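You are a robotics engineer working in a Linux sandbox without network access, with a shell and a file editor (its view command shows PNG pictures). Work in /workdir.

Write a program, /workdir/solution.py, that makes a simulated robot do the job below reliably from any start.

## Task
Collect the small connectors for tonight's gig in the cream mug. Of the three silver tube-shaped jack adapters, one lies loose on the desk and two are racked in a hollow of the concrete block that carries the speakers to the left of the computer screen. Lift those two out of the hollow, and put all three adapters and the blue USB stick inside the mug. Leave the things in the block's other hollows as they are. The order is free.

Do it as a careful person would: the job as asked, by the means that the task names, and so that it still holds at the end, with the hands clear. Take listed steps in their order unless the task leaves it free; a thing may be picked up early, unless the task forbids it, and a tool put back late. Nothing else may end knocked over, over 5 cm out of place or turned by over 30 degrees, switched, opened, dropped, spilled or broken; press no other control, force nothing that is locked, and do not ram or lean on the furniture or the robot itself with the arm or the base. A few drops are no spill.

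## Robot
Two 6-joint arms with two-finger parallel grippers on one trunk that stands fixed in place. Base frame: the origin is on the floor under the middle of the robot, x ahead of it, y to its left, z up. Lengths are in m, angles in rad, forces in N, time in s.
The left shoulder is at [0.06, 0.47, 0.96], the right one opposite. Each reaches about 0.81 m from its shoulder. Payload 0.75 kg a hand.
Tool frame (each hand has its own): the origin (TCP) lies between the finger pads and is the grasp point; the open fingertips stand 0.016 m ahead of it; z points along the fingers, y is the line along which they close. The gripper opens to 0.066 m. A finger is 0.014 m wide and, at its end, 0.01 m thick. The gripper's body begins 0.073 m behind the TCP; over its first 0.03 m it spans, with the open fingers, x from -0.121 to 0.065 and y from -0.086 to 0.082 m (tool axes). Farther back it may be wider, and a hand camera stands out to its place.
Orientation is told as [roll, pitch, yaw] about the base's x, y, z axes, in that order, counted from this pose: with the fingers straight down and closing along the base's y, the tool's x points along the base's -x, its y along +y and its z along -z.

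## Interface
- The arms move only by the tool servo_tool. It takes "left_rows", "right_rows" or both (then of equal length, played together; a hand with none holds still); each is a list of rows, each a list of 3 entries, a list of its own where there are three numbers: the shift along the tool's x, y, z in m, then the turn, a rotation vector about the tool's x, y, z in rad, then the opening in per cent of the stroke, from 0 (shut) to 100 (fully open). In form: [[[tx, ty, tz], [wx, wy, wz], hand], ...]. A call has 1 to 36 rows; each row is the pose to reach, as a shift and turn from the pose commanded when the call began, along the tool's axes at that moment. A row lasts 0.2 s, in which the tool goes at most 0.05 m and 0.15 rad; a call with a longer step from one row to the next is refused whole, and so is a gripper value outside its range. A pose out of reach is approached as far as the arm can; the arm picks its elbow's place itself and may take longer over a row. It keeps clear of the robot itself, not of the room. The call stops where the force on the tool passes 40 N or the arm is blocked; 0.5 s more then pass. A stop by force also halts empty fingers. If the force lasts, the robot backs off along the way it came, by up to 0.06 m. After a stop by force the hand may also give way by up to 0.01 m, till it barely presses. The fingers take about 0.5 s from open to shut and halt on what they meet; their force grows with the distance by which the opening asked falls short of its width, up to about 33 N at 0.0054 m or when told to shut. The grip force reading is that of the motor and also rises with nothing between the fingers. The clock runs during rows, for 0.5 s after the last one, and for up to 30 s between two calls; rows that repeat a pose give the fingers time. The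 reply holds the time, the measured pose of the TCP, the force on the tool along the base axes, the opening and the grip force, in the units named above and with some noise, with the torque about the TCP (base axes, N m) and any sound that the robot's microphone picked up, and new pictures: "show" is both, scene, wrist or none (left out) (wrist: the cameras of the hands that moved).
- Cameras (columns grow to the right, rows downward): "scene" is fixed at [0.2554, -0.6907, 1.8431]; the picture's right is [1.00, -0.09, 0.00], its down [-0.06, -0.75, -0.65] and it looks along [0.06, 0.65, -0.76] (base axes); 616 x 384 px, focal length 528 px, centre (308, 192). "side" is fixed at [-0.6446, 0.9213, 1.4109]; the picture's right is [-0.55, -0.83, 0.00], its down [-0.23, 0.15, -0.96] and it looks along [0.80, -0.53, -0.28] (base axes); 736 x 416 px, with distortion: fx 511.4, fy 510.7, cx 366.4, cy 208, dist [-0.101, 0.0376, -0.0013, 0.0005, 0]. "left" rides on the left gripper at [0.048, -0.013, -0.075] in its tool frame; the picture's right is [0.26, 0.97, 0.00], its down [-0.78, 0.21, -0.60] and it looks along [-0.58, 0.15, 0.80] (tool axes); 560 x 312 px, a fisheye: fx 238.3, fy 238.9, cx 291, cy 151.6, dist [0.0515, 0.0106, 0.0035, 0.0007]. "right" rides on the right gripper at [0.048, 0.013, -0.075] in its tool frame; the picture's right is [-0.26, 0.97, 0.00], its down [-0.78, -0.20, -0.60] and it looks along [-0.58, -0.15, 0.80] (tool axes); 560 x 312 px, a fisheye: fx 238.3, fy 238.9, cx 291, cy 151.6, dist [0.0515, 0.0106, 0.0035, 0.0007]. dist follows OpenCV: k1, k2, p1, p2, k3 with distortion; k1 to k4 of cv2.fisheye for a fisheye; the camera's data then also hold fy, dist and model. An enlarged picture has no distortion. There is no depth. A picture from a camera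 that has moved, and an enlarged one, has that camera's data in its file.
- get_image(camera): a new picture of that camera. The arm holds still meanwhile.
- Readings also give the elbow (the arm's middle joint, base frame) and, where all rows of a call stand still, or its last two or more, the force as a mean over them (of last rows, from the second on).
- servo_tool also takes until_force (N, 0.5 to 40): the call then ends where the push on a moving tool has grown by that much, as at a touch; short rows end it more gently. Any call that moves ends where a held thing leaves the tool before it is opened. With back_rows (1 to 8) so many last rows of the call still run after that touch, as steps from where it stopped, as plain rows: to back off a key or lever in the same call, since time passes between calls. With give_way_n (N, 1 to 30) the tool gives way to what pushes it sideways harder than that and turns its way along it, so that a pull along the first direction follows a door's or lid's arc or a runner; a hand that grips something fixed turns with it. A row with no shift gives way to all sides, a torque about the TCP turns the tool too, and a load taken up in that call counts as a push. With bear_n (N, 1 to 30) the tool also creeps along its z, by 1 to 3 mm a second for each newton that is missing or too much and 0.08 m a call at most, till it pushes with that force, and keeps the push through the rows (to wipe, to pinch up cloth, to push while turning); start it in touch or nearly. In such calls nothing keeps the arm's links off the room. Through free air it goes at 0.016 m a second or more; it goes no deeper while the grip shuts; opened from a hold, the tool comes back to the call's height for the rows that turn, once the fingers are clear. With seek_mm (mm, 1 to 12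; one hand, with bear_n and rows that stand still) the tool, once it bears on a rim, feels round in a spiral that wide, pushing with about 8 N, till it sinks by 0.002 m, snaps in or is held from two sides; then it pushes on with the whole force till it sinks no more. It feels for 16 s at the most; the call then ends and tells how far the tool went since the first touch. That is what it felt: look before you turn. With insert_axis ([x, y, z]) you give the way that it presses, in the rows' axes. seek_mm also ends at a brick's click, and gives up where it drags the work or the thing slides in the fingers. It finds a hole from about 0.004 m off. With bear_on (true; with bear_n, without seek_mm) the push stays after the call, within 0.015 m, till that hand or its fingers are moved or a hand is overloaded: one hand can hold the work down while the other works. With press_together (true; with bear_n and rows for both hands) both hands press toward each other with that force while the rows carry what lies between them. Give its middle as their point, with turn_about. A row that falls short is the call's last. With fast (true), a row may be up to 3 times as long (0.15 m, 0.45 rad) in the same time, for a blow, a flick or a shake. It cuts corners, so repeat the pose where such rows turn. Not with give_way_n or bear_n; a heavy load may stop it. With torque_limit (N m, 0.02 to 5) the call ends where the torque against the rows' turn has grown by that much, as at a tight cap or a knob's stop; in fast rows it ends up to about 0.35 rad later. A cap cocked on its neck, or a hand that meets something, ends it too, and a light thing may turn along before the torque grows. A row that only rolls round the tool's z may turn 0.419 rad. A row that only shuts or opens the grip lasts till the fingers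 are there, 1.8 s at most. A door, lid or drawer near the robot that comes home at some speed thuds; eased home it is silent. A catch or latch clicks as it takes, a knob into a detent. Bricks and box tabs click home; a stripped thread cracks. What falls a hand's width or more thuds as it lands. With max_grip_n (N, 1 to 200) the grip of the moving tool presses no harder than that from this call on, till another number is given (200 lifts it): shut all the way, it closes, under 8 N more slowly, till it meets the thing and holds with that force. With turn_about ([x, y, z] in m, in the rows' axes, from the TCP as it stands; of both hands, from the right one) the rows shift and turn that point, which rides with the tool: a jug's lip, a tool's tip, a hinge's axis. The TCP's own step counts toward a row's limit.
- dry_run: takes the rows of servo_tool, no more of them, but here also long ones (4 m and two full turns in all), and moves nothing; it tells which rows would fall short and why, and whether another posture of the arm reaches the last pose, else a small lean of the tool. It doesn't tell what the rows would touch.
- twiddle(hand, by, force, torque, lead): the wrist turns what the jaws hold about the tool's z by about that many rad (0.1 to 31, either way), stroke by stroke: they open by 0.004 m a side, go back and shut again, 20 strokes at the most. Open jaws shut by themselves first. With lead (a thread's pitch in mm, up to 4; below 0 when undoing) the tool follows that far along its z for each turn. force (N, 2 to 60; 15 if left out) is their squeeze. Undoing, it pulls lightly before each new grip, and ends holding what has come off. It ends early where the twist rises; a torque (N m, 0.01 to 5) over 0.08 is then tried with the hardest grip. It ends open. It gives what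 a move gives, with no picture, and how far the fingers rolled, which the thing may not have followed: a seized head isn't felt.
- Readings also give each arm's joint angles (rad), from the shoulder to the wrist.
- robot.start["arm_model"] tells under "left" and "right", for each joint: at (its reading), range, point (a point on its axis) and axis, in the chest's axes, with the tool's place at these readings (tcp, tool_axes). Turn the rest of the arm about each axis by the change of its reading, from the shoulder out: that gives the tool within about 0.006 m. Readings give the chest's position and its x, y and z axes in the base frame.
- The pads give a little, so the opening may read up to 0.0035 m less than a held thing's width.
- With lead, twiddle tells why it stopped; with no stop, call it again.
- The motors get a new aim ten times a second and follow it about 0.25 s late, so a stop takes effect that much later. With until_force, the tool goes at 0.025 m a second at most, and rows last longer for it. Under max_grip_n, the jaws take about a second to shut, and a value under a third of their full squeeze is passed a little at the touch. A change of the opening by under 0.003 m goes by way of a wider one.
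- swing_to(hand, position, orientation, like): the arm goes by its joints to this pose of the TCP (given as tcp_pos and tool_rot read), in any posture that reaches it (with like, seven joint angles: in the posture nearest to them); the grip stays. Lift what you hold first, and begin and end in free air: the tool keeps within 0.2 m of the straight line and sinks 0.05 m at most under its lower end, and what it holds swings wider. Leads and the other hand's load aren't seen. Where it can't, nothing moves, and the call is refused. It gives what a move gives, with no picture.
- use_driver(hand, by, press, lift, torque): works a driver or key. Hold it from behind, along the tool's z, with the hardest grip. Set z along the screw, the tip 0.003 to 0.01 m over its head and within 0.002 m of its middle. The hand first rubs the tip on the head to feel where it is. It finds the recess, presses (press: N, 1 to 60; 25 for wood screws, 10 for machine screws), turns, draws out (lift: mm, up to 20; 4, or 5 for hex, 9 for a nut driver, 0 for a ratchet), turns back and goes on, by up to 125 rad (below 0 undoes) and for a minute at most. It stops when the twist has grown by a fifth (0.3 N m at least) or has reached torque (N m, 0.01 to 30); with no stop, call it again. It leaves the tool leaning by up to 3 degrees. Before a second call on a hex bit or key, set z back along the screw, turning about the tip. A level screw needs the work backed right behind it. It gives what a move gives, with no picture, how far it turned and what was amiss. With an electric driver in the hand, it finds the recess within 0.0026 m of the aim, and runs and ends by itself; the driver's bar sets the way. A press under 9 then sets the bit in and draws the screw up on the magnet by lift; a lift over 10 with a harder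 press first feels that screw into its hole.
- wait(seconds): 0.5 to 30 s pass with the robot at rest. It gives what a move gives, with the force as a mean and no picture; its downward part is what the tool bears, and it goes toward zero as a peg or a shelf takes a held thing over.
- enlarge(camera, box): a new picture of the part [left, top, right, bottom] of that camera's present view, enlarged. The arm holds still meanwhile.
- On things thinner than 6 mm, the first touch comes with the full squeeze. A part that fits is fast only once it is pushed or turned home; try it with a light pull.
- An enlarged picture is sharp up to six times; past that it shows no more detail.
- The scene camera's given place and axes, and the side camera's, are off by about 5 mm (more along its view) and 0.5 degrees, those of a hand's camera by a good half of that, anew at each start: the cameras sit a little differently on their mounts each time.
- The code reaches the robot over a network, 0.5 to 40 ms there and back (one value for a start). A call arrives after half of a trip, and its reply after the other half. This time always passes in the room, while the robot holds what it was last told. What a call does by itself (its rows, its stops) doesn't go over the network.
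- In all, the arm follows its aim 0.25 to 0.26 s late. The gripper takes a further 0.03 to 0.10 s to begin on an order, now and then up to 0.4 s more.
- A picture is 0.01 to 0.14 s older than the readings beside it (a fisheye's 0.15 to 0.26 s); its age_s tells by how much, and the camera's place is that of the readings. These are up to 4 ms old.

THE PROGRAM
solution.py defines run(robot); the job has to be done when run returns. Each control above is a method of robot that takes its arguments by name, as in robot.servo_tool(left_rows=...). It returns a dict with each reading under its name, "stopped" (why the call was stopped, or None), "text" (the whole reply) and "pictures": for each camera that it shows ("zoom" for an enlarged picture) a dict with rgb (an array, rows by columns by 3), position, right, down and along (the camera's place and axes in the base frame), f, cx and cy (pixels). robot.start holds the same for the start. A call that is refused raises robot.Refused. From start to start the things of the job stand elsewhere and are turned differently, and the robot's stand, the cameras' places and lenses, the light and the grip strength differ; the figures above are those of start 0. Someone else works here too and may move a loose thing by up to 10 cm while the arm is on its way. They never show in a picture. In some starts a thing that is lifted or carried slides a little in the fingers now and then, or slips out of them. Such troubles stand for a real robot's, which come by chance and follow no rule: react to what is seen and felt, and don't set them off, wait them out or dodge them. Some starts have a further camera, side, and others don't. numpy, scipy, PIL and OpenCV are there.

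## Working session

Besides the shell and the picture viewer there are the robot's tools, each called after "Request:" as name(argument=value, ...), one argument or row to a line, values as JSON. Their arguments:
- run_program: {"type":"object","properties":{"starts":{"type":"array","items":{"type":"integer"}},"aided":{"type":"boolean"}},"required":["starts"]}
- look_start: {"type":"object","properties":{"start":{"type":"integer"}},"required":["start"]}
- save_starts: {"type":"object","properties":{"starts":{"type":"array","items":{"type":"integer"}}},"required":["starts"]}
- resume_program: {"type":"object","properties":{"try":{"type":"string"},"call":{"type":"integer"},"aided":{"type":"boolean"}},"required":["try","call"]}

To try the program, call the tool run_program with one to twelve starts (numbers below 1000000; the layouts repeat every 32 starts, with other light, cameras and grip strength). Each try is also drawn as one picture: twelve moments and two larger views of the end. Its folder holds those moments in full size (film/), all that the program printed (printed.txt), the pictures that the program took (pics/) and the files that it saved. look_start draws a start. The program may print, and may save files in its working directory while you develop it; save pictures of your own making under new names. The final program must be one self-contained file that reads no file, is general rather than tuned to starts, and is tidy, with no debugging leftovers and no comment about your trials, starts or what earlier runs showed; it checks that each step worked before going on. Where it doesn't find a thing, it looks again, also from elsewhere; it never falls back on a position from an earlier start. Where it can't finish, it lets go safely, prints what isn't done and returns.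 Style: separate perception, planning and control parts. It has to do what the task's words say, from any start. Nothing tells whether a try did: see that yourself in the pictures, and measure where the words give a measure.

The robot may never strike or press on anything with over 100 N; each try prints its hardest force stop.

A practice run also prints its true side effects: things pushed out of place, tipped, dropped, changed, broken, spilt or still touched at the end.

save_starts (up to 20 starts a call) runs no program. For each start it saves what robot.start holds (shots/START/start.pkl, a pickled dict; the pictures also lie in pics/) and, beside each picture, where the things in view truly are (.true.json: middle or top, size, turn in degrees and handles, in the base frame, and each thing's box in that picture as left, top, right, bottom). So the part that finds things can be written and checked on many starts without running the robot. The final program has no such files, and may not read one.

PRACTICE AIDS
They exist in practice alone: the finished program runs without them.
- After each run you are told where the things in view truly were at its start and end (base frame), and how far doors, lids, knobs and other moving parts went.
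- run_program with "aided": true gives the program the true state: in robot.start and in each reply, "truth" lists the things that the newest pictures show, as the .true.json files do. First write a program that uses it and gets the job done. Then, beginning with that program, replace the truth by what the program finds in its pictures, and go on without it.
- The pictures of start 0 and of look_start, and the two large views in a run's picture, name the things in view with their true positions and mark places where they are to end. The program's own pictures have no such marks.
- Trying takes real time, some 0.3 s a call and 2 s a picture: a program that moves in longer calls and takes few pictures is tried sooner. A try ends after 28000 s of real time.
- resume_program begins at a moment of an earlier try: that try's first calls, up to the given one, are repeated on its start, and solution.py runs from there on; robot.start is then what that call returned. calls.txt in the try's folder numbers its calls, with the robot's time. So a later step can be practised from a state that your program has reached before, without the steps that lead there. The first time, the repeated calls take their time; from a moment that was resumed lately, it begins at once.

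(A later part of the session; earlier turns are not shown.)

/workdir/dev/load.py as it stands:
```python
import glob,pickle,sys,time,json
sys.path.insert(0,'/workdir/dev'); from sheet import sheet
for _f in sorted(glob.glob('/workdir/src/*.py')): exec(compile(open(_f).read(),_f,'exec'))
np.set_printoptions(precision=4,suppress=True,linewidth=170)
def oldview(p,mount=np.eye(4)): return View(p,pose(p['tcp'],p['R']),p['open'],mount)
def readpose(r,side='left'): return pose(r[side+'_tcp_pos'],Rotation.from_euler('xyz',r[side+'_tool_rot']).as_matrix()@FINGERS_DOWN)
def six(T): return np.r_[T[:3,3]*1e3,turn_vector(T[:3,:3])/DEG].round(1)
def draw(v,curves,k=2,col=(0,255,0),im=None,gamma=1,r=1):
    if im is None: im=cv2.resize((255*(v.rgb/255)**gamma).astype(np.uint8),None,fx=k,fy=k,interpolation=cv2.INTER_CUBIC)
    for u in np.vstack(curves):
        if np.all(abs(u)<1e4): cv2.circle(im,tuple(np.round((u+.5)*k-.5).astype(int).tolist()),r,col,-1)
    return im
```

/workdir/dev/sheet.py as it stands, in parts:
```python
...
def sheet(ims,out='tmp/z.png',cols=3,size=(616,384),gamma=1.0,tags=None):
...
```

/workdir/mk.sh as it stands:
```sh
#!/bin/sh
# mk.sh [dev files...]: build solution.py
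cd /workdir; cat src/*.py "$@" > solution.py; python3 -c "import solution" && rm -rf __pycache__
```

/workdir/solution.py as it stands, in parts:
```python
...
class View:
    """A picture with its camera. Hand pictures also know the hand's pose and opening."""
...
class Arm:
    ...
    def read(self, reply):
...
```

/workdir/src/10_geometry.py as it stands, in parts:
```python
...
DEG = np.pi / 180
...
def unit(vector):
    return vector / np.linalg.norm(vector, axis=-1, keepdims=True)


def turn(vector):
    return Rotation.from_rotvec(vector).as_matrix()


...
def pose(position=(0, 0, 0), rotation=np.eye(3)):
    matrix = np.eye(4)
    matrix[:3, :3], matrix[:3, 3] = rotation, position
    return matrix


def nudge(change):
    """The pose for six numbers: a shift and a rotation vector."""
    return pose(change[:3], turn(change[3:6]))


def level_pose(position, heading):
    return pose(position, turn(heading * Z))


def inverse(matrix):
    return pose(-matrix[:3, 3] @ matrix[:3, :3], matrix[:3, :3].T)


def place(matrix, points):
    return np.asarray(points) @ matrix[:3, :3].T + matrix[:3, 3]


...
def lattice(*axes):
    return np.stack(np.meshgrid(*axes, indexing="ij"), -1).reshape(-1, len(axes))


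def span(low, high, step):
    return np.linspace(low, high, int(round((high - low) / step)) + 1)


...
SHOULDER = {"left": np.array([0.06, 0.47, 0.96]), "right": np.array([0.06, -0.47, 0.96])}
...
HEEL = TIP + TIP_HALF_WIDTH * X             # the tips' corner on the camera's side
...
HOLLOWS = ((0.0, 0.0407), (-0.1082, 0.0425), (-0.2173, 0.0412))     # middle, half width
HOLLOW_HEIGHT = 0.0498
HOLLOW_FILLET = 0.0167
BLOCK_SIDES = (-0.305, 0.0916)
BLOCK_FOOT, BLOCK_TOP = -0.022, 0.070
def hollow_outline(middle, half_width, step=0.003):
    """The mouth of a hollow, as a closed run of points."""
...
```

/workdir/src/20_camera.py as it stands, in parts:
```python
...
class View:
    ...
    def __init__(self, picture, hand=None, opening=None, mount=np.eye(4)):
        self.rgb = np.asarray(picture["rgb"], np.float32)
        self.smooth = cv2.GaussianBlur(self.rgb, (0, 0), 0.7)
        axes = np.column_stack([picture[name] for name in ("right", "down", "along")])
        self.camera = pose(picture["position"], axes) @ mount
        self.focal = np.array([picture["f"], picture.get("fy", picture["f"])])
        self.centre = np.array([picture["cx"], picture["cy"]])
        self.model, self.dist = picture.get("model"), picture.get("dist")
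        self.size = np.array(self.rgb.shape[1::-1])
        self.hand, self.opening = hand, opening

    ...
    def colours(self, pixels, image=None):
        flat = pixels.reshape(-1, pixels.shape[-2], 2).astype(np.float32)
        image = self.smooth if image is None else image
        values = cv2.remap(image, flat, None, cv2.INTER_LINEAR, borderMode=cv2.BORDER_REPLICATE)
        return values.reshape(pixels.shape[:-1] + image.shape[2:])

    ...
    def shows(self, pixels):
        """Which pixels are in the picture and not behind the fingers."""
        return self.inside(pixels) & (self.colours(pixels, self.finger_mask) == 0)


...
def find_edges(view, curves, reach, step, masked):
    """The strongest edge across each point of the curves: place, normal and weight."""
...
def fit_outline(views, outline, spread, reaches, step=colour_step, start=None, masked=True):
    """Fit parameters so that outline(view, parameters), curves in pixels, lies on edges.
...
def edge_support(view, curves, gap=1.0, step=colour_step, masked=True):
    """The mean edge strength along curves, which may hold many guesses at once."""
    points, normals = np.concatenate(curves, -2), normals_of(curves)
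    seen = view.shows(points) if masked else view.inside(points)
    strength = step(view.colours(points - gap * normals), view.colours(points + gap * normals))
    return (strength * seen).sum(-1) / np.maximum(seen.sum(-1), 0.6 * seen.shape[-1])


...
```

Request:
run_program(
  starts=[33,40,52,36],
  aided=true,
)

```text
start 33: the program ran to its end; ended at 107 s after 88 calls; force stops 0; side effects: none; picture: runs/011_start33/film.png
truly, at the start (base frame, m): jack adapter middle [0.692, 0.283, 1.0], turned -58.0 degrees; mug middle [0.464, 0.033, 0.847], turned -85.0 degrees; jack adapter middle [0.714, 0.25, 1.0], turned -60.0 degrees; jack adapter middle [0.524, 0.13, 0.806], turned -90.0 degrees; usb stick middle [0.596, 0.07, 0.804], turned -90.0 degrees; piano c 2 key middle [0.442, -0.048, 0.73], turned to -0.0 degrees (shut 0.0, open 3.0); piano d 2 key middle [0.443, -0.072, 0.731], turned to -0.0 degrees (shut 0.0, open 3.0); piano e 2 key middle [0.442, -0.097, 0.73], turned to -0.0 degrees (shut 0.0, open 3.0); piano f 2 key middle [0.441, -0.119, 0.73], turned to -0.0 degrees (shut 0.0, open 3.0); piano g 2 key middle [0.442, -0.143, 0.73], turned to -0.0 degrees (shut 0.0, open 3.0); piano a 2 key middle [0.442, -0.167, 0.73], turned to -0.0 degrees (shut 0.0, open 3.0); piano b 2 key middle [0.441, -0.191, 0.73], turned to -0.0 degrees (shut 0.0, open 3.0); ctrl key middle [0.49, -0.289, 0.807], slid to -0.0 (shut 0.0, open 0.002); piano c 3 key middle [0.442, -0.213, 0.73], turned to -0.0 degrees (shut 0.0, open 3.0); interface link button middle [0.625, -0.129, 0.836], slid to -0.0 (shut 0.0, open 0.002); fn key middle [0.489, -0.313, 0.807], slid to -0.0 (shut 0.0, open 0.002)
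truly, at the end (base frame, m): jack adapter middle [0.752, 0.312, 1.0], turned -61.0 degrees; mug middle [0.464, 0.033, 0.847], turned -85.0 degrees; jack adapter middle [0.714, 0.25, 1.0], turned -60.0 degrees; jack adapter middle [0.524, 0.13, 0.806], turned -90.0 degrees; usb stick middle [0.596, 0.07, 0.804], turned -90.0 degrees; recorder record button middle [0.622, 0.242, 0.875], slid to -0.0 (shut 0.0, open 0.002); recorder play button middle [0.618, 0.26, 0.875], slid to -0.0 (shut 0.0, open 0.002); piano c 2 key middle [0.442, -0.048, 0.73], turned to -0.0 degrees (shut 0.0, open 3.0); interface link button middle [0.625, -0.129, 0.836], slid to -0.0 (shut 0.0, open 0.002); recorder check button middle [0.614, 0.278, 0.875], slid to -0.0 (shut 0.0, open 0.002); piano d 2 key middle [0.443, -0.072, 0.731], turned to -0.0 degrees (shut 0.0, open 3.0); recorder new button middle [0.61, 0.296, 0.875], slid to -0.0 (shut 0.0, open 0.002); interface cut button middle [0.655, -0.129, 0.842], slid to -0.0 (shut 0.0, open 0.002); pocket tuner middle [0.761, 0.176, 1.013], turned -59.0 degrees; piano e 2 key middle [0.442, -0.097, 0.73], turned to -0.0 degrees (shut 0.0, open 3.0); piano f 2 key middle [0.441, -0.119, 0.73], turned to -0.0 degrees (shut 0.0, open 3.0)
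truly, parts that move: piano c 2 key turns from 0 (shut) to 3 (open) degrees: -0 at the start, -0 to -0 on the way, -0 at the end; piano d 2 key turns from 0 (shut) to 3 (open) degrees: -0 at the start, -0 to -0 on the way, -0 at the end; piano e 2 key turns from 0 (shut) to 3 (open) degrees: -0 at the start, -0 to -0 on the way, -0 at the end; piano f 2 key turns from 0 (shut) to 3 (open) degrees: -0 at the start, -0 to -0 on the way, -0 at the end; piano g 2 key turns from 0 (shut) to 3 (open) degrees: -0 at the start, -0 to -0 on the way, -0 at the end; piano a 2 key turns from 0 (shut) to 3 (open) degrees: -0 at the start, -0 to -0 on the way, -0 at the end; piano b 2 key turns from 0 (shut) to 3 (open) degrees: -0 at the start, -0 to -0 on the way, -0 at the end; ctrl key slides from 0 (shut) to 2 (open) mm: -0 at the start, -0 to -0 on the way, -0 at the end
mount [ 0.2 -2.3 -2.8  0.   0.1 -0. ] 0.6915524123786403
offset [0.1 0.  0. ]
[0, 0.01, 0] [-0.3 -2.3 -0.2  0.2 -0.2 -0.1] 7 [ 0.6 -0.7 -0.4 -0.1  0.1 -0.3] [1.18 1.08 1.04 0.6  1.06 1.  ] [  0. -28.  -3.  -6.  -1.  -1.]
[0, 0, 0.01] [ 1.7 -1.   0.9  0.1 -0.1  0.2] 3 [ 0.4  0.1  0.4 -0.1 -0.1 -0.2] [1.18 1.06 1.04 0.6  1.06 1.  ] [  0. -27.  -5.   1.   2. -10.]
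[-0.02, 0, 0] [ 2.5  0.7  2.1 -0.4  0.2  0.5] 7 [-1.1 -0.4 -0.1  0.1  0.   0. ] [1.1  1.07 0.75 0.79 0.65 1.5 ] [ -0. -29.  -3.  -6.   0.  -2.]
[0.02, 0, 0] [ 1.4  1.1  0.1 -0.1 -0.   0.5] 4 [ 0.5 -0.   0.3 -0.1  0.   0.2] [1.1  1.07 0.75 0.79 0.65 1.5 ] [ -1. -29. -10.  -4.  -1.  -2.]
[0, 0, -0.003] [-2.6  0.1  0.3  0.1 -0.1 -0.4] 7 [ 1.4 -0.6  0.6  0.1 -0.1  0.1] [1.37 1.03 0.74 0.79 0.6  1.5 ] [  1. -29. -10.  -4.   2.  -4.]
[0, -0.002, 0] [-0.4  0.9 -0.1  0.2 -0.1 -0.1] 7 [-0.8 -0.7 -0.2  0.3  0.1 -0. ] [1.05 1.04 0.99 0.84 0.6  0.93] [  1. -24. -10. -11.   1.   4.]
[0, 0, 0.002] [-0.6 -0.6  0.8  0.  -0.3 -0.2] 7 [-0.8 -0.6 -0.4 -0.  -0.  -0. ] [1.15 1.01 0.82 0.6  0.94 0.6 ] [  0. -32.  -1.  -7.  -2.   3.]

start 40: the program ran to its end; ended at 89 s after 77 calls; force stops 0; side effects: none; picture: runs/011_start40/film.png
truly, at the start (base frame, m): jack adapter middle [0.592, 0.233, 1.0], turned -58.0 degrees; mug middle [0.343, 0.056, 0.847], turned 88.0 degrees; jack adapter middle [0.614, 0.2, 1.0], turned -60.0 degrees; jack adapter middle [0.424, 0.08, 0.806], turned -90.0 degrees; usb stick middle [0.496, 0.02, 0.804], turned -90.0 degrees; recorder power button middle [0.506, 0.264, 0.875], slid to -0.0 (shut 0.0, open 0.002); space bar middle [0.387, -0.456, 0.807], slid to -0.0 (shut 0.0, open 0.002); recorder new button middle [0.51, 0.246, 0.875], slid to -0.0 (shut 0.0, open 0.002); recorder check button middle [0.514, 0.228, 0.875], slid to -0.0 (shut 0.0, open 0.002); n key middle [0.404, -0.472, 0.809], slid to -0.0 (shut 0.0, open 0.002); b key middle [0.405, -0.454, 0.809], slid to -0.0 (shut 0.0, open 0.002); m key middle [0.404, -0.491, 0.809], slid to -0.0 (shut 0.0, open 0.002); recorder play button middle [0.518,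 0.21, 0.875], slid to -0.0 (shut 0.0, open 0.002); alt key middle [0.385, -0.525, 0.807], slid to -0.0 (shut 0.0, open 0.002); v key middle [0.405, -0.435, 0.809], slid to -0.0 (shut 0.0, open 0.002); comma key middle [0.404, -0.51, 0.809], slid to -0.0 (shut 0.0, open 0.002)
truly, at the end (base frame, m): jack adapter middle [0.592, 0.233, 1.0], turned -58.0 degrees; mug middle [0.343, 0.056, 0.847], turned 88.0 degrees; jack adapter middle [0.614, 0.2, 1.0], turned -60.0 degrees; jack adapter middle [0.424, 0.08, 0.806], turned -90.0 degrees; usb stick middle [0.496, 0.02, 0.804], turned -90.0 degrees; recorder record button middle [0.522, 0.192, 0.875], slid to -0.0 (shut 0.0, open 0.002); recorder play button middle [0.518, 0.21, 0.875], slid to -0.0 (shut 0.0, open 0.002); recorder check button middle [0.514, 0.228, 0.875], slid to -0.0 (shut 0.0, open 0.002); recorder new button middle [0.51, 0.246, 0.875], slid to -0.0 (shut 0.0, open 0.002); recorder power button middle [0.506, 0.264, 0.875], slid to -0.0 (shut 0.0, open 0.002); portable recorder middle [0.538, 0.233, 0.848], turned -78.0 degrees; pocket tuner middle [0.661, 0.126, 1.013], turned -59.0 degrees; piano c 2 key middle [0.342, -0.098, 0.73], turned to -0.0 degrees (shut 0.0, open 3.0); piano d 2 key middle [0.343, -0.122, 0.731], turned to -0.0 degrees (shut 0.0, open 3.0); piano e 2 key middle [0.342, -0.146, 0.73], turned to -0.0 degrees (shut 0.0, open 3.0); interface link button middle [0.525, -0.179, 0.836], slid to -0.0 (shut 0.0, open 0.002)
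truly, parts that move: recorder power button slides from 0 (shut) to 2 (open) mm: -0 at the start, -0 to -0 on the way, -0 at the end; space bar slides from 0 (shut) to 2 (open) mm: -0 at the start, -0 to -0 on the way, -0 at the end; recorder new button slides from 0 (shut) to 2 (open) mm: -0 at the start, -0 to -0 on the way, -0 at the end; recorder check button slides from 0 (shut) to 2 (open) mm: -0 at the start, -0 to -0 on the way, -0 at the end; n key slides from 0 (shut) to 2 (open) mm: -0 at the start, -0 to -0 on the way, -0 at the end; b key slides from 0 (shut) to 2 (open) mm: -0 at the start, -0 to -0 on the way, -0 at the end; m key slides from 0 (shut) to 2 (open) mm: -0 at the start, -0 to -0 on the way, -0 at the end; recorder play button slides from 0 (shut) to 2 (open) mm: -0 at the start, -0 to -0 on the way, -0 at the end
mount [-1.6 -1.2 -0.7  0.1 -0.1  0. ] 0.7779306345284471
offset [ 0.   -0.05  0.  ]
[0, 0.01, 0] [-1.8 -1.9 -0.2 -0.2 -0.1 -0.1] 3 [-0.1  0.3  0.  -0.2 -0.1 -0.2] [1.   1.12 1.16 1.   1.26 0.75] [ -1. -29.  -0.  -9.  -5.   3.]
[0, 0, 0.01] [-0.8  0.7  0.1  0.1 -0.   0.2] 3 [0.1 0.3 0.3 0.1 0.  0.2] [1.21 1.15 1.16 1.   1.26 0.75] [  2. -26.  -7.  -8.   1.   1.]
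[-0.02, 0, 0] [-0.5 -1.3 -0.6  0.2 -0.1  0.2] 7 [ 0.8  0.8  0.4 -0.3  0.   0.3] [1.3  1.14 1.05 1.08 0.74 1.5 ] [ -0. -22. -13.  -8.  -2.   4.]
[0.02, 0, 0] [-1.7 -0.7  0.4 -0.  -0.2  0.1] 3 [ 0.   0.4 -0.1 -0.1  0.  -0.3] [1.43 1.18 1.43 1.   0.6  1.5 ] [  0. -24.  -6.  -6.  -0.   1.]
[0, 0, -0.003] [-0.  -0.  -0.2 -0.2 -0.1 -0.1] 7 [-0.8 -1.7 -0.1  0.3 -0.2 -0.2] [1.36 1.11 1.2  1.11 0.6  0.83] [  1. -27.  -3.  -6.   1.   1.]
[0, -0.002, 0] [ 1.3 -0.2 -0.5  0.1 -0.   0.1] 5 [-0.2  0.   0.  -0.1 -0.2  0.3] [1.44 1.11 1.23 1.17 0.6  0.83] [  1. -28.  -4.  -4.   1.  -1.]
[0, 0, 0.002] [ 2.2 -0.2 -1.  -0.2  0.2  0.2] 6 [-0.3 -0.4  0.3 -0.  -0.1 -0.6] [1.35 1.12 0.99 0.6  0.64 0.6 ] [ -1. -28.  -3.  -6.   1.  -3.]

start 52: the program ran to its end; ended at 96 s after 83 calls; force stops 0; side effects: none; picture: runs/011_start52/film.png
truly, at the start (base frame, m): jack adapter middle [0.742, 0.383, 1.0], turned -58.0 degrees; mug middle [0.556, 0.077, 0.847], turned 113.0 degrees; jack adapter middle [0.764, 0.35, 1.0], turned -60.0 degrees; jack adapter middle [0.574, 0.23, 0.806], turned -90.0 degrees; usb stick middle [0.646, 0.17, 0.804], turned -90.0 degrees; down key middle [0.532, -0.48, 0.807], slid to -0.0 (shut 0.0, open 0.002); left key middle [0.533, -0.461, 0.807], slid to -0.0 (shut 0.0, open 0.002); right key middle [0.532, -0.499, 0.807], slid to -0.0 (shut 0.0, open 0.002); ctrl key middle [0.534, -0.429, 0.807], slid to -0.0 (shut 0.0, open 0.002); pad 0 key middle [0.531, -0.531, 0.807], slid to -0.0 (shut 0.0, open 0.002); menu key middle [0.534, -0.399, 0.807], slid to -0.0 (shut 0.0, open 0.002); pad dot key middle [0.53, -0.559, 0.807], slid to -0.0 (shut 0.0, open 0.002); up key middle [0.55, -0.48, 0.809], slid to -0.0 (shut 0.0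, open 0.002); alt key middle [0.535, -0.375, 0.807], slid to -0.0 (shut 0.0, open 0.002); shift key middle [0.552, -0.427, 0.809], slid to -0.0 (shut 0.0, open 0.002); pad 1 key middle [0.549, -0.522, 0.809], slid to -0.0 (shut 0.0, open 0.002)
truly, at the end (base frame, m): jack adapter middle [0.819, 0.392, 1.0], turned -69.0 degrees; mug middle [0.556, 0.077, 0.847], turned 113.0 degrees; jack adapter middle [0.764, 0.35, 1.0], turned -60.0 degrees; jack adapter middle [0.574, 0.23, 0.806], turned -90.0 degrees; usb stick middle [0.646, 0.17, 0.804], turned -90.0 degrees; interface link button middle [0.675, -0.029, 0.836], slid to -0.0 (shut 0.0, open 0.002); interface cut button middle [0.706, -0.029, 0.842], slid to -0.0 (shut 0.0, open 0.002); interface mute button middle [0.675, -0.064, 0.836], slid to -0.0 (shut 0.0, open 0.002); piano c 2 key middle [0.492, 0.052, 0.73], turned to -0.0 degrees (shut 0.0, open 3.0); piano d 2 key middle [0.493, 0.028, 0.731], turned to -0.0 degrees (shut 0.0, open 3.0); interface 48v button middle [0.736, -0.03, 0.848], slid to -0.0 (shut 0.0, open 0.002); interface phase button middle [0.705, -0.065, 0.842], slid to -0.0 (shut 0.0, open 0.002); piano e 2 key middle [0.492, 0.004, 0.73], turned to -0.0 degrees (shut 0.0, open 3.0); recorder record button middle [0.672, 0.342, 0.875], slid to -0.0 (shut 0.0, open 0.002); piano f 2 key middle [0.491, -0.019, 0.73], turned to -0.0 degrees (shut 0.0, open 3.0); interface pad button middle [0.735, -0.066, 0.848], slid to -0.0 (shut 0.0, open 0.002)
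truly, parts that move: down key slides from 0 (shut) to 2 (open) mm: -0 at the start, -0 to -0 on the way, -0 at the end; left key slides from 0 (shut) to 2 (open) mm: -0 at the start, -0 to -0 on the way, -0 at the end; right key slides from 0 (shut) to 2 (open) mm: -0 at the start, -0 to -0 on the way, -0 at the end; ctrl key slides from 0 (shut) to 2 (open) mm: -0 at the start, -0 to -0 on the way, -0 at the end; pad 0 key slides from 0 (shut) to 2 (open) mm: -0 at the start, -0 to -0 on the way, -0 at the end; menu key slides from 0 (shut) to 2 (open) mm: -0 at the start, -0 to -0 on the way, -0 at the end; pad dot key slides from 0 (shut) to 2 (open) mm: -0 at the start, -0 to -0 on the way, -0 at the end; up key slides from 0 (shut) to 2 (open) mm: -0 at the start, -0 to -0 on the way, -0 at the end
mount [-0.  -1.1 -5.6  0.   0.1 -0.1] 0.8096526454665448
offset [0.15 0.1  0.  ]
[0, 0.01, 0] [ 0.  -2.3 -1.   0.1  0.1  0. ] 6 [ 0.2 -0.3 -0.2 -0.   0.  -0.2] [1.25 1.03 0.98 0.93 1.04 1.47] [  2. -28.  -8.  -6.   3.  -0.]
[0, 0, 0.01] [ 0.8 -1.  -0.7 -0.3  0.2  0.1] 3 [ 0.4  0.1 -0.2  0.3 -0.1 -0.2] [1.5  1.03 1.26 1.5  1.22 1.5 ] [  0. -26. -12.  -7.   7.  -2.]
[-0.02, 0, 0] [-1.3  0.9 -0.1 -0.3 -0.2 -0. ] 7 [-0.8 -2.6 -0.4  0.5 -0.3  0.1] [1.28 1.04 1.09 0.6  1.08 0.88] [ -1. -28.  -9.  -7.   6.   4.]
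[0.02, 0, 0] [-0.9  0.9  0.3 -0.  -0.1 -0.2] 7 [ 2.8 -0.4  0.3  0.1  0.2  0.2] [1.4  0.97 0.72 0.6  0.6  1.13] [ -0. -28. -10.  -3.   2.  -6.]
[0, 0, -0.003] [1.2 0.5 0.2 0.  0.1 0.3] 7 [-1.3 -0.2  0.1  0.3 -0.1 -0.2] [1.31 0.96 0.67 0.68 0.6  1.43] [  2. -30.  -6.  -6.   0.   4.]
[0, -0.002, 0] [ 0.7  0.  -1.3  0.  -0.1 -0.1] 7 [-0.4  0.4  0.8  0.3  0.2  0. ] [1.45 0.99 0.7  0.98 0.79 1.25] [  2. -27.  -8.  -7.   3.   2.]
[0, 0, 0.002] [ 0.1 -0.4 -0.7  0.2  0.1 -0. ] 5 [-0.4  0.4 -0.2 -0.1 -0.   0. ] [1.5  1.01 0.7  0.71 0.6  1.25] [  0. -27.  -9.  -6.   1.   3.]

start 36: the program ran to its end; ended at 97 s after 79 calls; force stops 0; side effects: none; picture: runs/011_start36/film.png
truly, at the start (base frame, m): jack adapter middle [0.642, 0.283, 1.0], turned -58.0 degrees; mug middle [0.446, 0.039, 0.847], turned 91.0 degrees; jack adapter middle [0.664, 0.25, 1.0], turned -60.0 degrees; jack adapter middle [0.474, 0.13, 0.806], turned -90.0 degrees; usb stick middle [0.546, 0.07, 0.804], turned -90.0 degrees; floor lamp switch middle [0.585, 0.93, 0.991], turned to 24.0 degrees (shut 0.0, open 24.0); piano e 2 key middle [0.392, -0.097, 0.73], turned to -0.0 degrees (shut 0.0, open 3.0); piano d 2 key middle [0.393, -0.072, 0.731], turned to -0.0 degrees (shut 0.0, open 3.0); piano f 2 key middle [0.391, -0.119, 0.73], turned to -0.0 degrees (shut 0.0, open 3.0); piano c 2 key middle [0.392, -0.048, 0.73], turned to -0.0 degrees (shut 0.0, open 3.0); piano g 2 key middle [0.392, -0.143, 0.73], turned to -0.0 degrees (shut 0.0, open 3.0); ctrl key middle [0.44, -0.289, 0.807], slid to -0.0 (shut 0.0, open 0.002); piano a 2 key middle [0.392, -0.167, 0.73], turned to -0.0 degrees (shut 0.0, open 3.0); piano b 2 key middle [0.391, -0.191, 0.73], turned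 to -0.0 degrees (shut 0.0, open 3.0); interface link button middle [0.575, -0.129, 0.836], slid to -0.0 (shut 0.0, open 0.002); shift key middle [0.458, -0.299, 0.809], slid to -0.0 (shut 0.0, open 0.002)
truly, at the end (base frame, m): jack adapter middle [0.642, 0.283, 1.0], turned -58.0 degrees; mug middle [0.446, 0.039, 0.847], turned 91.0 degrees; jack adapter middle [0.664, 0.25, 1.0], turned -60.0 degrees; jack adapter middle [0.474, 0.13, 0.806], turned -90.0 degrees; usb stick middle [0.546, 0.07, 0.804], turned -90.0 degrees; recorder record button middle [0.572, 0.242, 0.875], slid to -0.0 (shut 0.0, open 0.002); recorder play button middle [0.568, 0.26, 0.875], slid to -0.0 (shut 0.0, open 0.002); recorder check button middle [0.564, 0.278, 0.875], slid to -0.0 (shut 0.0, open 0.002); pocket tuner middle [0.711, 0.176, 1.013], turned -59.0 degrees; recorder new button middle [0.56, 0.296, 0.875], slid to -0.0 (shut 0.0, open 0.002); piano c 2 key middle [0.392, -0.048, 0.73], turned to -0.0 degrees (shut 0.0, open 3.0); piano d 2 key middle [0.393, -0.072, 0.731], turned to -0.0 degrees (shut 0.0, open 3.0); recorder power button middle [0.556, 0.314, 0.875], slid to -0.0 (shut 0.0, open 0.002); wooden wedge middle [0.751, 0.069, 1.006], turned -130.0 degrees; interface 48v button middle [0.636, -0.13, 0.848], slid to -0.0 (shut 0.0, open 0.002); piano e 2 key middle [0.392, -0.097, 0.73], turned to -0.0 degrees (shut 0.0, open 3.0)
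truly, parts that move: floor lamp switch turns from 0 (shut) to 24 (open) degrees: 24 at the start, 24 to 24 on the way, 24 at the end; piano e 2 key turns from 0 (shut) to 3 (open) degrees: -0 at the start, -0 to -0 on the way, -0 at the end; piano d 2 key turns from 0 (shut) to 3 (open) degrees: -0 at the start, -0 to -0 on the way, -0 at the end; piano f 2 key turns from 0 (shut) to 3 (open) degrees: -0 at the start, -0 to -0 on the way, -0 at the end; piano c 2 key turns from 0 (shut) to 3 (open) degrees: -0 at the start, -0 to -0 on the way, -0 at the end; piano g 2 key turns from 0 (shut) to 3 (open) degrees: -0 at the start, -0 to -0 on the way, -0 at the end; ctrl key slides from 0 (shut) to 2 (open) mm: -0 at the start, -0 to -0 on the way, -0 at the end; piano a 2 key turns from 0 (shut) to 3 (open) degrees: -0 at the start, -0 to -0 on the way, -0 at the end
mount [-0.  -1.   0.3  0.   0.2 -0.1] 0.7656096035172281
offset [0.05 0.   0.  ]
[0, 0.01, 0] [-0.7 -0.4  0.5 -0.2  0.  -0. ] 7 [ 0.9 -0.1  0.2 -0.1  0.3  0.2] [1.   0.94 0.6  0.6  0.6  0.6 ] [ -0. -22. -13.  -4.   2.  -1.]
[0, 0, 0.01] [ 2.3 -0.1  1.8 -0.1  0.3  0.2] 7 [-0.1  0.5  0.4  0.2 -0.1  0.3] [1.35 0.98 0.91 1.01 0.6  0.63] [  1. -21. -13.  -6.   2.  -4.]
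[-0.02, 0, 0] [ 0.4 -2.3  0.1  0.2  0.1  0.2] 6 [ 0.  -0.6  0.2  0.2  0.1 -0. ] [1.42 1.06 1.18 1.03 0.88 0.6 ] [  1. -22. -13.  -4.   5.  -2.]
[0.02, 0, 0] [ 0.2  0.6 -0.4 -0.2  0.1  0. ] 6 [ 0.5 -0.1  0.4 -0.2  0.  -0.2] [1.33 1.12 1.38 0.74 1.   0.6 ] [ -0. -28.  -6.  -4.  -1.  -2.]
[0, 0, -0.003] [ 0.6  0.4  0.6 -0.   0.   0.1] 2 [-0.4 -0.3  0.3 -0.   0.   0.1] [1.33 1.12 1.21 0.74 1.   0.6 ] [ -0. -29.  -3.  -7.  -3.   3.]
[0, -0.002, 0] [-0.4  0.4  0.2  0.2 -0.  -0.1] 2 [-0.6  0.2  0.1  0.2 -0.  -0.1] [1.33 1.12 1.21 0.74 1.36 0.6 ] [  1. -26.  -7.  -7.   2.   3.]
[0, 0, 0.002] [ 1.2  0.   0.2  0.2 -0.  -0.1] 3 [ 0.3  0.1 -0.6 -0.4  0.  -0. ] [1.33 1.12 1.21 0.74 1.36 0.6 ] [ -1. -27.  -8.  -6.  -1.  -4.]
```

```bash
cd /workdir
cat >> dev/load.py <<'E'
def load(run):
    d=pickle.load(open(glob.glob(f'/workdir/runs/{run}*/data.pkl')[0],'rb')); V=[]
    for p in d['pics']:
        v=View(p,readpose(p['reply']),p['reply']['left_opening'],d['mount']) if p['cam']=='left' else View(p)
        v.tag=p['tag']; v.pic=p; v.zoom=p.get('model') is None; v.truth=p['reply'].get('truth',[]); V.append(v)
    return d,V
def img(v): return v.rgb.astype(np.uint8)
E
cat > tmp/a.py <<'E'
exec(open('/workdir/dev/load.py').read())
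d,V=load('011_start52'); print([(i,v.tag,v.pic.get('model')) for i,v in enumerate(V)])
sheet([img(v) for v in V[1:]],tags=[v.tag for v in V[1:]],cols=5,size=(380,300),gamma=.9)
E
python3 tmp/a.py
```

```text
[(0, 'survey', 'fisheye'), (1, 'survey', 'fisheye'), (2, 'mid', 'fisheye'), (3, 'mid', None), (4, 'mid2', 'fisheye'), (5, 'mid2', None), (6, 'near', 'fisheye'), (7, 'near', None), (8, 'desk', 'fisheye'), (9, 'desk', None), (10, 'desk', 'fisheye'), (11, 'desk', None), (12, 'adapter', 'fisheye'), (13, 'adapter', None), (14, 'adapter', 'fisheye'), (15, 'adapter', None), (16, 'usb', 'fisheye'), (17, 'usb', None), (18, 'usb', 'fisheye'), (19, 'usb', None), (20, 'mug', 'fisheye')]
```

View /workdir/tmp/z.png

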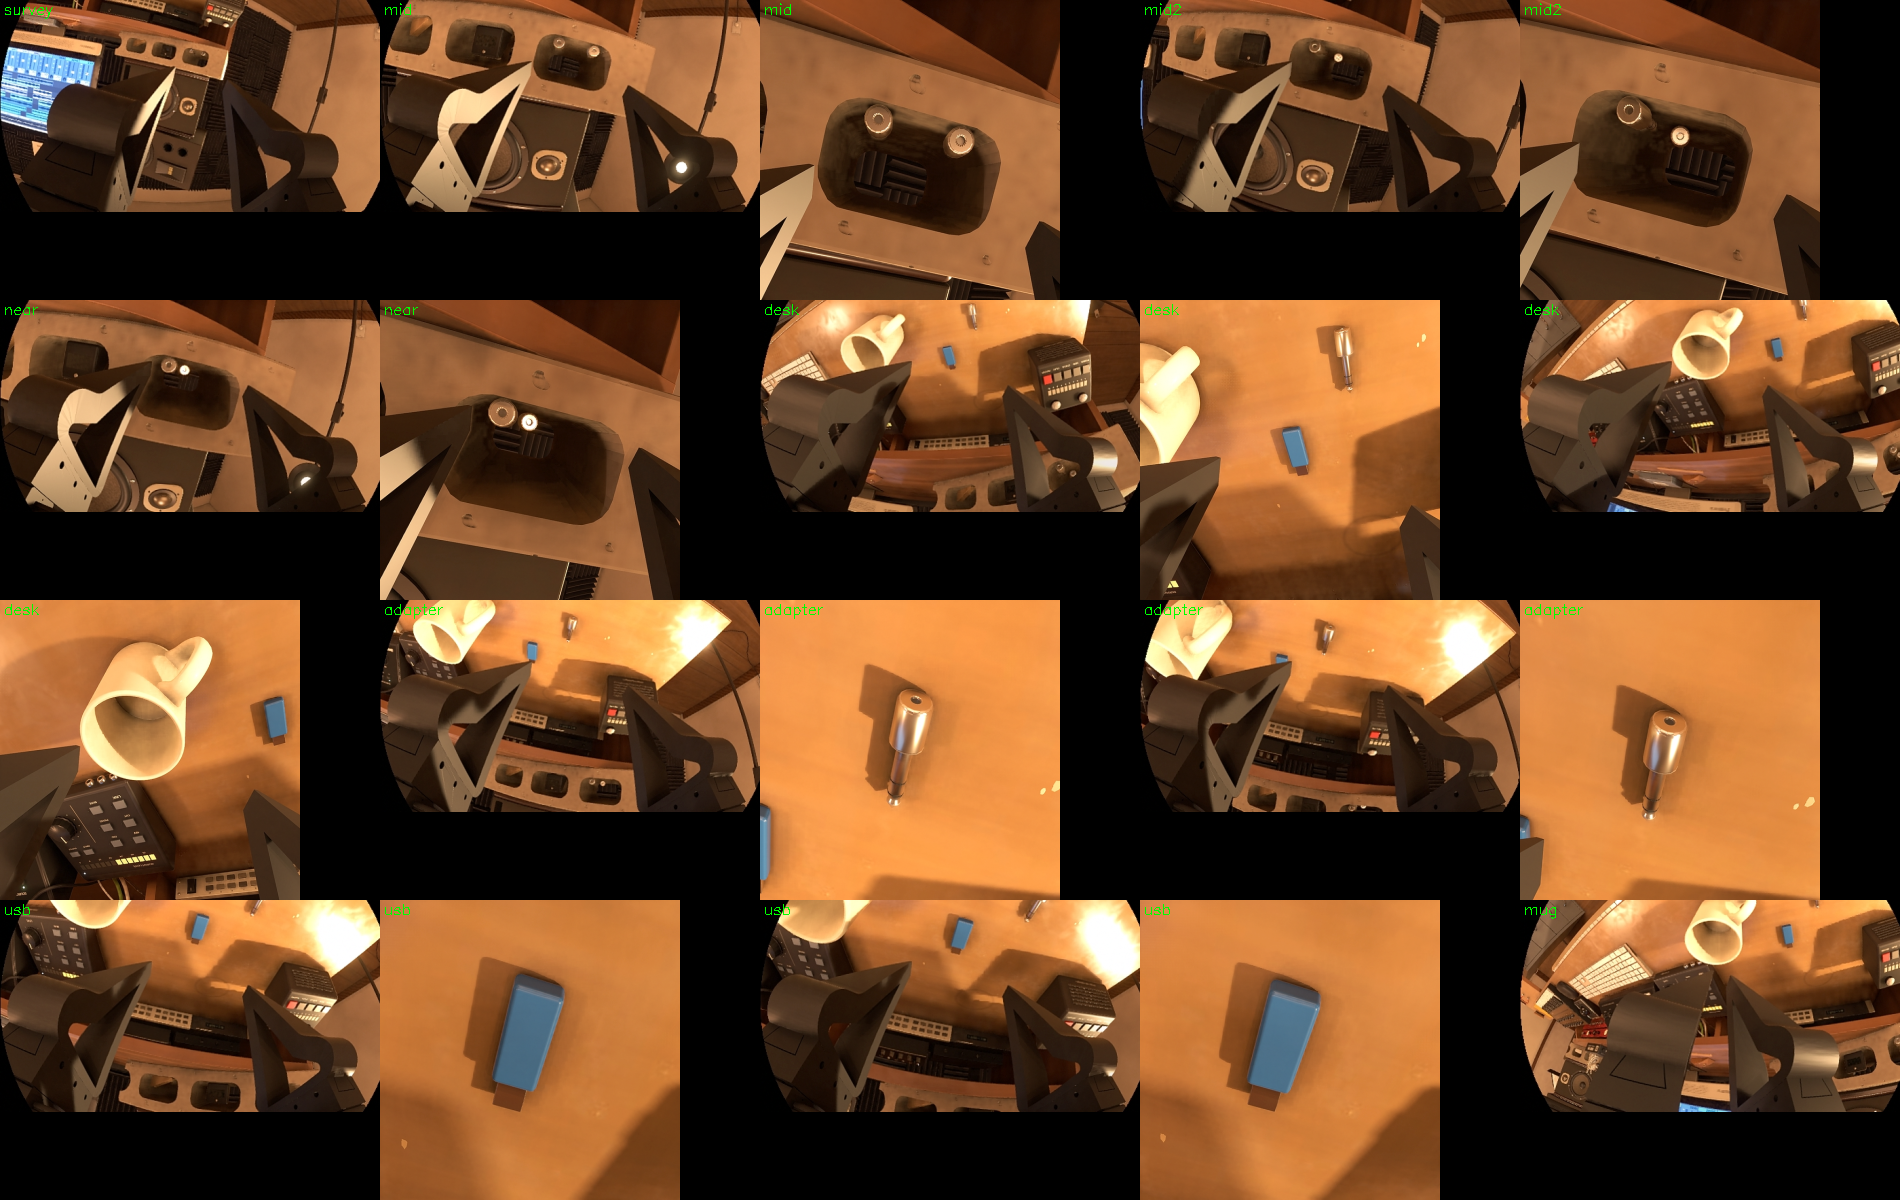

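```bash
cd /workdir; cat > src/25_block.py <<'E'


# --- the block ---------------------------------------------------------------

MOUTHS = [hollow_outline(*hollow) for hollow in HOLLOWS]


def fit_block(view, guess, leeway=0.012):
    """The block's pose as this picture shows it, and the merit of the fit."""
    shifts = lattice([0], span(-leeway, leeway, 0.0015), span(-leeway, leeway, 0.0015))
    gap = 0.0015 * view.focal[0] / np.linalg.norm(guess[:3, 3] - view.camera[:3, 3])
    curves = [view.pixels(place(guess, mouth + shifts[:, None])) for mouth in MOUTHS]
    guess = guess @ pose(shifts[np.argmax(edge_support(view, curves, max(gap, 1.5), rising_step))])

    def outline(view, change):
        return [view.pixels(place(guess @ nudge(change), mouth)) for mouth in MOUTHS]

    change, merit = fit_outline([view], outline, [leeway] * 3 + [3 * leeway] * 3,
                                (0.03, 0.02, 0.014, 0.01, 0.007, 0.005, 0.004), rising_step)
    return guess @ nudge(change), merit


def find_block(view):
    """Search a picture for an upright face with the block's three hollows."""
    cell = 0.004
    across, up = span(*BLOCK_SIDES, cell), span(BLOCK_FOOT, BLOCK_TOP, cell)
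    face = lattice([0], across, up)
    template = (in_hollow(face) < 0).reshape(len(across), len(up)).astype(np.float32)
    sideways, heights = span(-0.7, 0.7, cell), span(0.85, 1.2, cell)
    brightness, guesses = np.log(view.smooth.sum(-1) + 40), []
    for heading, distance in itertools.product(span(-30, 60, 10) * DEG, 0.2 * 1.05 ** np.arange(28)):
        plane = level_pose(view.camera[:3, 3] * [1, 1, 0], heading) @ pose(distance * X)
        pixels = view.pixels(place(plane, lattice([0], sideways, heights))).reshape(len(sideways), -1, 2)
        match = cv2.matchTemplate(view.colours(pixels, brightness), template, cv2.TM_CCOEFF_NORMED)
        seen = cv2.matchTemplate(view.shows(pixels).astype(np.float32), 0 * template + 1, cv2.TM_CCORR)
        match[seen < 0.8 * template.size] = 0
        i, j = np.unravel_index(match.argmax(), match.shape)
        guess = plane @ pose([0, sideways[i] - across[0], heights[j] - up[0]])
        if np.linalg.norm(guess[:3, 3] - SHOULDER["left"]) < 0.85:
            guesses.append((match.max(), guess))
    guesses.sort(key=lambda pair: -pair[0])
    return max((fit_block(view, guess, 0.02) for _, guess in guesses[:6]), key=lambda fit: fit[1], default=(None, 0))
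E
cat >> src/10_geometry.py <<'E'


def in_hollow(points):
    """How far points in the block's frame are inside the nearest hollow's walls."""
    depths = []
    for middle, half_width in HOLLOWS:
        offset = np.abs(points[..., 1:] - [middle, HOLLOW_HEIGHT / 2]) - [half_width, HOLLOW_HEIGHT / 2] + HOLLOW_FILLET
        depths.append(HOLLOW_FILLET - np.linalg.norm(np.maximum(offset, 0), axis=-1) - np.minimum(offset.max(-1), 0))
    return np.max(depths, axis=0)
E
cat >> dev/load.py <<'E'
def trueblock(c): return level_pose(np.array([.743,.219,.994])+c+turn(28*DEG*Z)@[-.13,.1069,0],28*DEG)
E
cat > tmp/a.py <<'E'
exec(open('/workdir/dev/load.py').read())
ims=[]
for r in (33,40,52,36):
    d,V=load(f'011_start{r}'); B0=trueblock(d['offset'])
    for v in V[:2]:
        t=time.time(); B,m=find_block(v); print(r,v.tag,six(inverse(B0)@B),round(m,2),round(time.time()-t,1))
    ims.append(draw(v,[v.pixels(place(B,c)) for c in MOUTHS])[:300,200:800])
    for v in V[2:8]:
        t=time.time(); B,m=fit_block(v,B,.02 if v is V[2] else .012); print('  ',v.tag,v.zoom,six(inverse(B0)@B),round(m,2),round(time.time()-t,1),'heel',(place(inverse(B)@v.hand,HEEL)*1e3).round(1))
    ims.append(draw(v,[v.pixels(place(B,c)) for c in MOUTHS],k=1,gamma=.7))
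sheet(ims,cols=4,size=(480,480))
E
python3 tmp/a.py
```

```text
33 survey [17.1 -3.2 17.3 -4.6 -2.1  1.1] 0.95 3.4
33 survey [14.9 -1.  16.  -4.2 -2.4  1.5] 0.9 3.5
   mid False [ 2.1 -3.4  4.3 -3.8 -2.6  2.3] 0.91 0.1 heel [-70.3   4.   33.9]
   mid True [ 1.6 -3.   4.4 -3.6 -2.6  3.3] 0.85 0.1 heel [-69.7   5.   33.7]
   mid2 False [ 1.9 -4.3  2.  -3.5 -1.4  1.9] 0.85 0.1 heel [-49.8  20.8  26.2]
   mid2 True [ 1.3 -3.8  2.3 -3.6 -0.8  2.2] 0.86 0.1 heel [-49.4  20.5  25.3]
   near False [-0.7 -3.2  2.2 -3.4 -0.6  2.9] 0.89 0.1 heel [-18.3   7.1   6.8]
   near True [-0.9 -3.6  2.7 -3.6 -0.6  3.4] 0.78 0.1 heel [-18.    7.6   6.4]
40 survey [ -5.5 -13.4  13.4  -1.3  -1.8  -1.1] 0.98 4.6
40 survey [ -4.9 -14.   13.6  -1.3  -1.7  -1.3] 0.96 4.1
   mid False [-3.5 -8.8  7.3 -0.9 -2.6 -1. ] 0.96 0.2 heel [-65.1   7.   26.7]
   mid True [-3.7 -8.4  7.4 -0.7 -2.7 -0.6] 0.88 0.1 heel [-64.7   7.3  26.6]
   mid2 False [-5.4 -9.6  5.2 -0.5 -2.3 -1.3] 0.91 0.1 heel [-45.2  24.3  22.9]
   mid2 True [-5.3 -9.1  5.6 -0.3 -2.4 -0.6] 0.82 0.1 heel [-44.9  24.5  22.5]
   near False [-5.2 -8.   5.1 -0.5 -2.  -0.3] 0.97 0.1 heel [-13.9  10.1   3. ]
   near True [-4.8 -7.8  5.5 -0.7 -2.4  0.3] 0.83 0.1 heel [-14.2  10.1   2.9]
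52 survey [ 1.3 -6.6  5.7  0.2 -1.1 -0.6] 0.96 4.2
52 survey [-0.6 -6.   5.4  0.2 -1.6 -0.2] 0.92 6.4
   mid False [-0.1 -2.9  0.9  0.4 -1.2 -0.5] 0.97 0.6 heel [-68.5   2.   34.7]
   mid True [-0.6 -2.6  1.   0.5 -0.9  0.8] 0.89 0.1 heel [-68.2   3.3  34.1]
   mid2 False [-0.9 -2.8 -0.5  0.5 -0.9 -0.6] 0.96 0.2 heel [-48.1  20.3  26.3]
   mid2 True [-1.  -2.5 -0.2  0.5 -0.8  0. ] 0.82 0.2 heel [-47.9  20.5  25.9]
   near False [-0.4 -2.5 -0.1  0.4 -0.7  0. ] 0.98 0.1 heel [-19.5   4.4   7.3]
   near True [-0.8 -2.6 -0.2  0.3 -0.7  0.5] 0.8 0.1 heel [-19.1   4.6   7.4]
36 survey [ 3.6 -2.6  5.8  1.5 -1.9 -0.5] 0.99 5.0
36 survey [ 4.7 -2.7  4.5  1.6 -1.6 -0.6] 0.98 5.4
   mid False [ 1.7 -0.3  2.2  2.  -2.  -0.4] 0.96 0.2 heel [-69.3   2.   32.7]
   mid True [ 1.5 -0.1  2.7  2.1 -1.3  0.7] 0.9 0.1 heel [-69.5   3.1  31.4]
   mid2 False [ 2.  -0.9  0.5  2.1 -1.5 -0.6] 0.93 0.1 heel [-50.3  19.5  28.3]
   mid2 True [ 1.6 -0.5  0.9  2.1 -1.3  0.2] 0.84 0.1 heel [-49.9  19.8  27.7]
   near False [ 1.5 -1.8  1.2  2.  -1.1 -0.1] 0.94 0.1 heel [-22.2   2.6   7.3]
   near True [ 1.3 -1.7  1.3  1.9 -0.8  0.5] 0.82 0.1 heel [-22.    2.8   7.2]
```

```bash
cd /workdir; cat > tmp/a.py <<'E'
exec(open('/workdir/dev/load.py').read())
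W=[];Zs=[];R=[]
for r in (33,40,52,36):
    d,V=load(f'011_start{r}'); B=trueblock(d['offset'])
    for v in V[2:8]:
        if not v.zoom: B,m=fit_block(v,B,.02); B,m=fit_block(v,B)
        ys=span(-.055,.055,.0001); zs=span(-.012,.062,.0001)
        if v.zoom:
            Bz,m=fit_block(v,B)
            px=v.pixels(place(B,lattice([0],ys[::-1],zs[::-1]))).reshape(len(ys),-1,2); R.append(v.colours(px).transpose(1,0,2))
        res=[]
        for k,mouth in enumerate(MOUTHS):
            c=v.pixels(place(B,mouth)); f,n,w,seen=find_edges(v,[c],.008*v.focal[0],rising_step,True)
            t=unit(np.gradient(mouth,axis=0)); nn=np.cross(t,X); nn*=np.sign(nn[0]@(mouth[0]-mouth.mean(0)))
            sc=((v.pixels(place(B,mouth+1e-3*nn))-c)*n).sum(1); e=((f-c)*n).sum(1)/sc; e[w<.5]=np.nan; res.append(e)
        (Zs if v.zoom else W).append(np.concatenate(res))
import warnings; warnings.simplefilter('ignore')
n=np.cumsum([len(m) for m in MOUTHS])
for a in np.split(np.nanmedian(W,0),n[:-1]): print('W',(a*10).round()[::1].astype(int).clip(-99,99))
print('Z',(np.nanmedian(Zs,0)[:n[0]]*10).round().astype(int).clip(-99,99))
im=np.median(R,0); im=(255*(im/im.max())**.7).astype(np.uint8).copy()
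for p in MOUTHS[0]: cv2.circle(im,(int((.055-p[1])*1e4),int((.062-p[2])*1e4)),2,(0,255,0),-1)
cv2.imwrite('tmp/z.png',im[:,:,::-1])
E
python3 tmp/a.py
```

```text
W [-1  1  3  4  4  5  2  2  1  1  1  1  1  1 -1  1  1 -1 -1 -1 -3 -2 -2 -4 -3 -1  1  2  2 -1 -3 -2 -1  1  1  1  2  2  1 -2 -3 -3 -1 -1 -1 -5 -5 -3  1  1  1 -1  0  0 -1  1
  1  1  2  1  0  0  2  2  1 -3 -2  1  1  1 -1  0 -2 -1 -1 -1  0  0]
W [  1   3 -99 -99 -99 -99 -99 -99 -99 -99 -99 -99 -99   3   1  -1   3   1   0   1   0   0   0  -1  -2  -1  -3  -1   1   3   5   5   3   1   1  -3   1  -2   1   1   1  -2
  -2   1   3   3   3  -4  -2   1   1   2  -1  -1  -1  -1   1   0  -1   1  -2  -1  -1   1  -1   1   0   1   2   1   1   1  -1  -3  -3   3   2   1   1   2   1]
W [ 1 -2  1  1  1 -2 -4 -2 -1 -1  0  1  0  1 -1  0 -2 -2  1 -4 -2  1 -4 -2 -3 -4 -5 -2 -3 -3 -1 -3 -4 -4  2 -7  2  2 -1  5 -1  2 -1 -1  6  4 -2 -6 -7 -7 -3 -3 -3 -3 -3 -4
 -7 -9 -9 -8 -8 -9 -6 -6 -4 -4  1  1  4  1  1 -4 -6 -4  0 -2 -2  1 -2]
Z [ 3  5  8  8  9  9  7  7  4  5  4  4  4  3  4  3  4  2  3  2  2  2  2  2  1  1  5  4  5 -1 -3 -3 -1 -1 -1 -3 -3 -4 -5 -5 -7 -6 -6 -4 -4 -7 -6 -6 -3 -2 -3 -3 -3 -3 -2 -3
 -2 -2 -3 -3 -3 -2 -2 -2 -1 -4 -4  0  2  2  1  4  2  3  3  3  3  3]
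```

View /workdir/tmp/z.png

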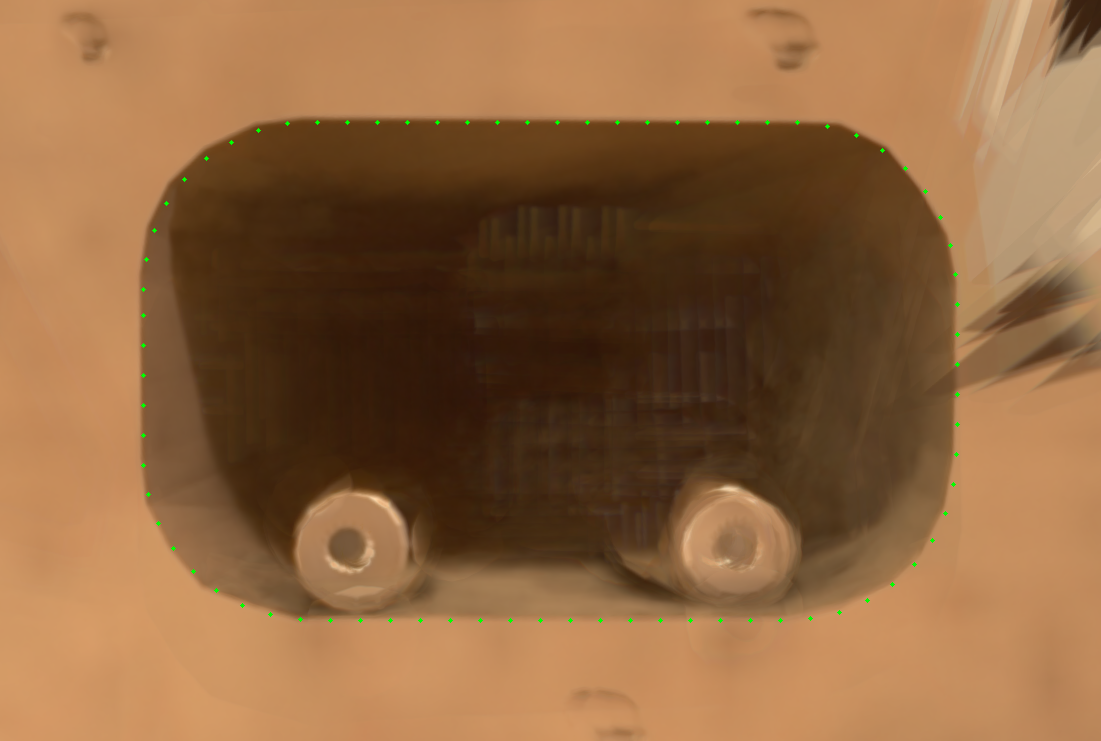

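```bash
cd /workdir; sed -i 's/self.centre = np.array(\[picture\["cx"\], picture\["cy"\]\])/self.centre = np.array([picture["cx"], picture["cy"]]) - 0.5/' src/20_camera.py; cat > tmp/a.py <<'E'
exec(open('/workdir/dev/load.py').read())
ims=[]
for r in (33,40,36):
    d,V=load(f'011_start{r}')
    for i in (9,11,15,19): ims.append(img(V[i]))
sheet(ims,cols=4,size=(480,480))
E
python3 tmp/a.py
```

```text
(no output)
```

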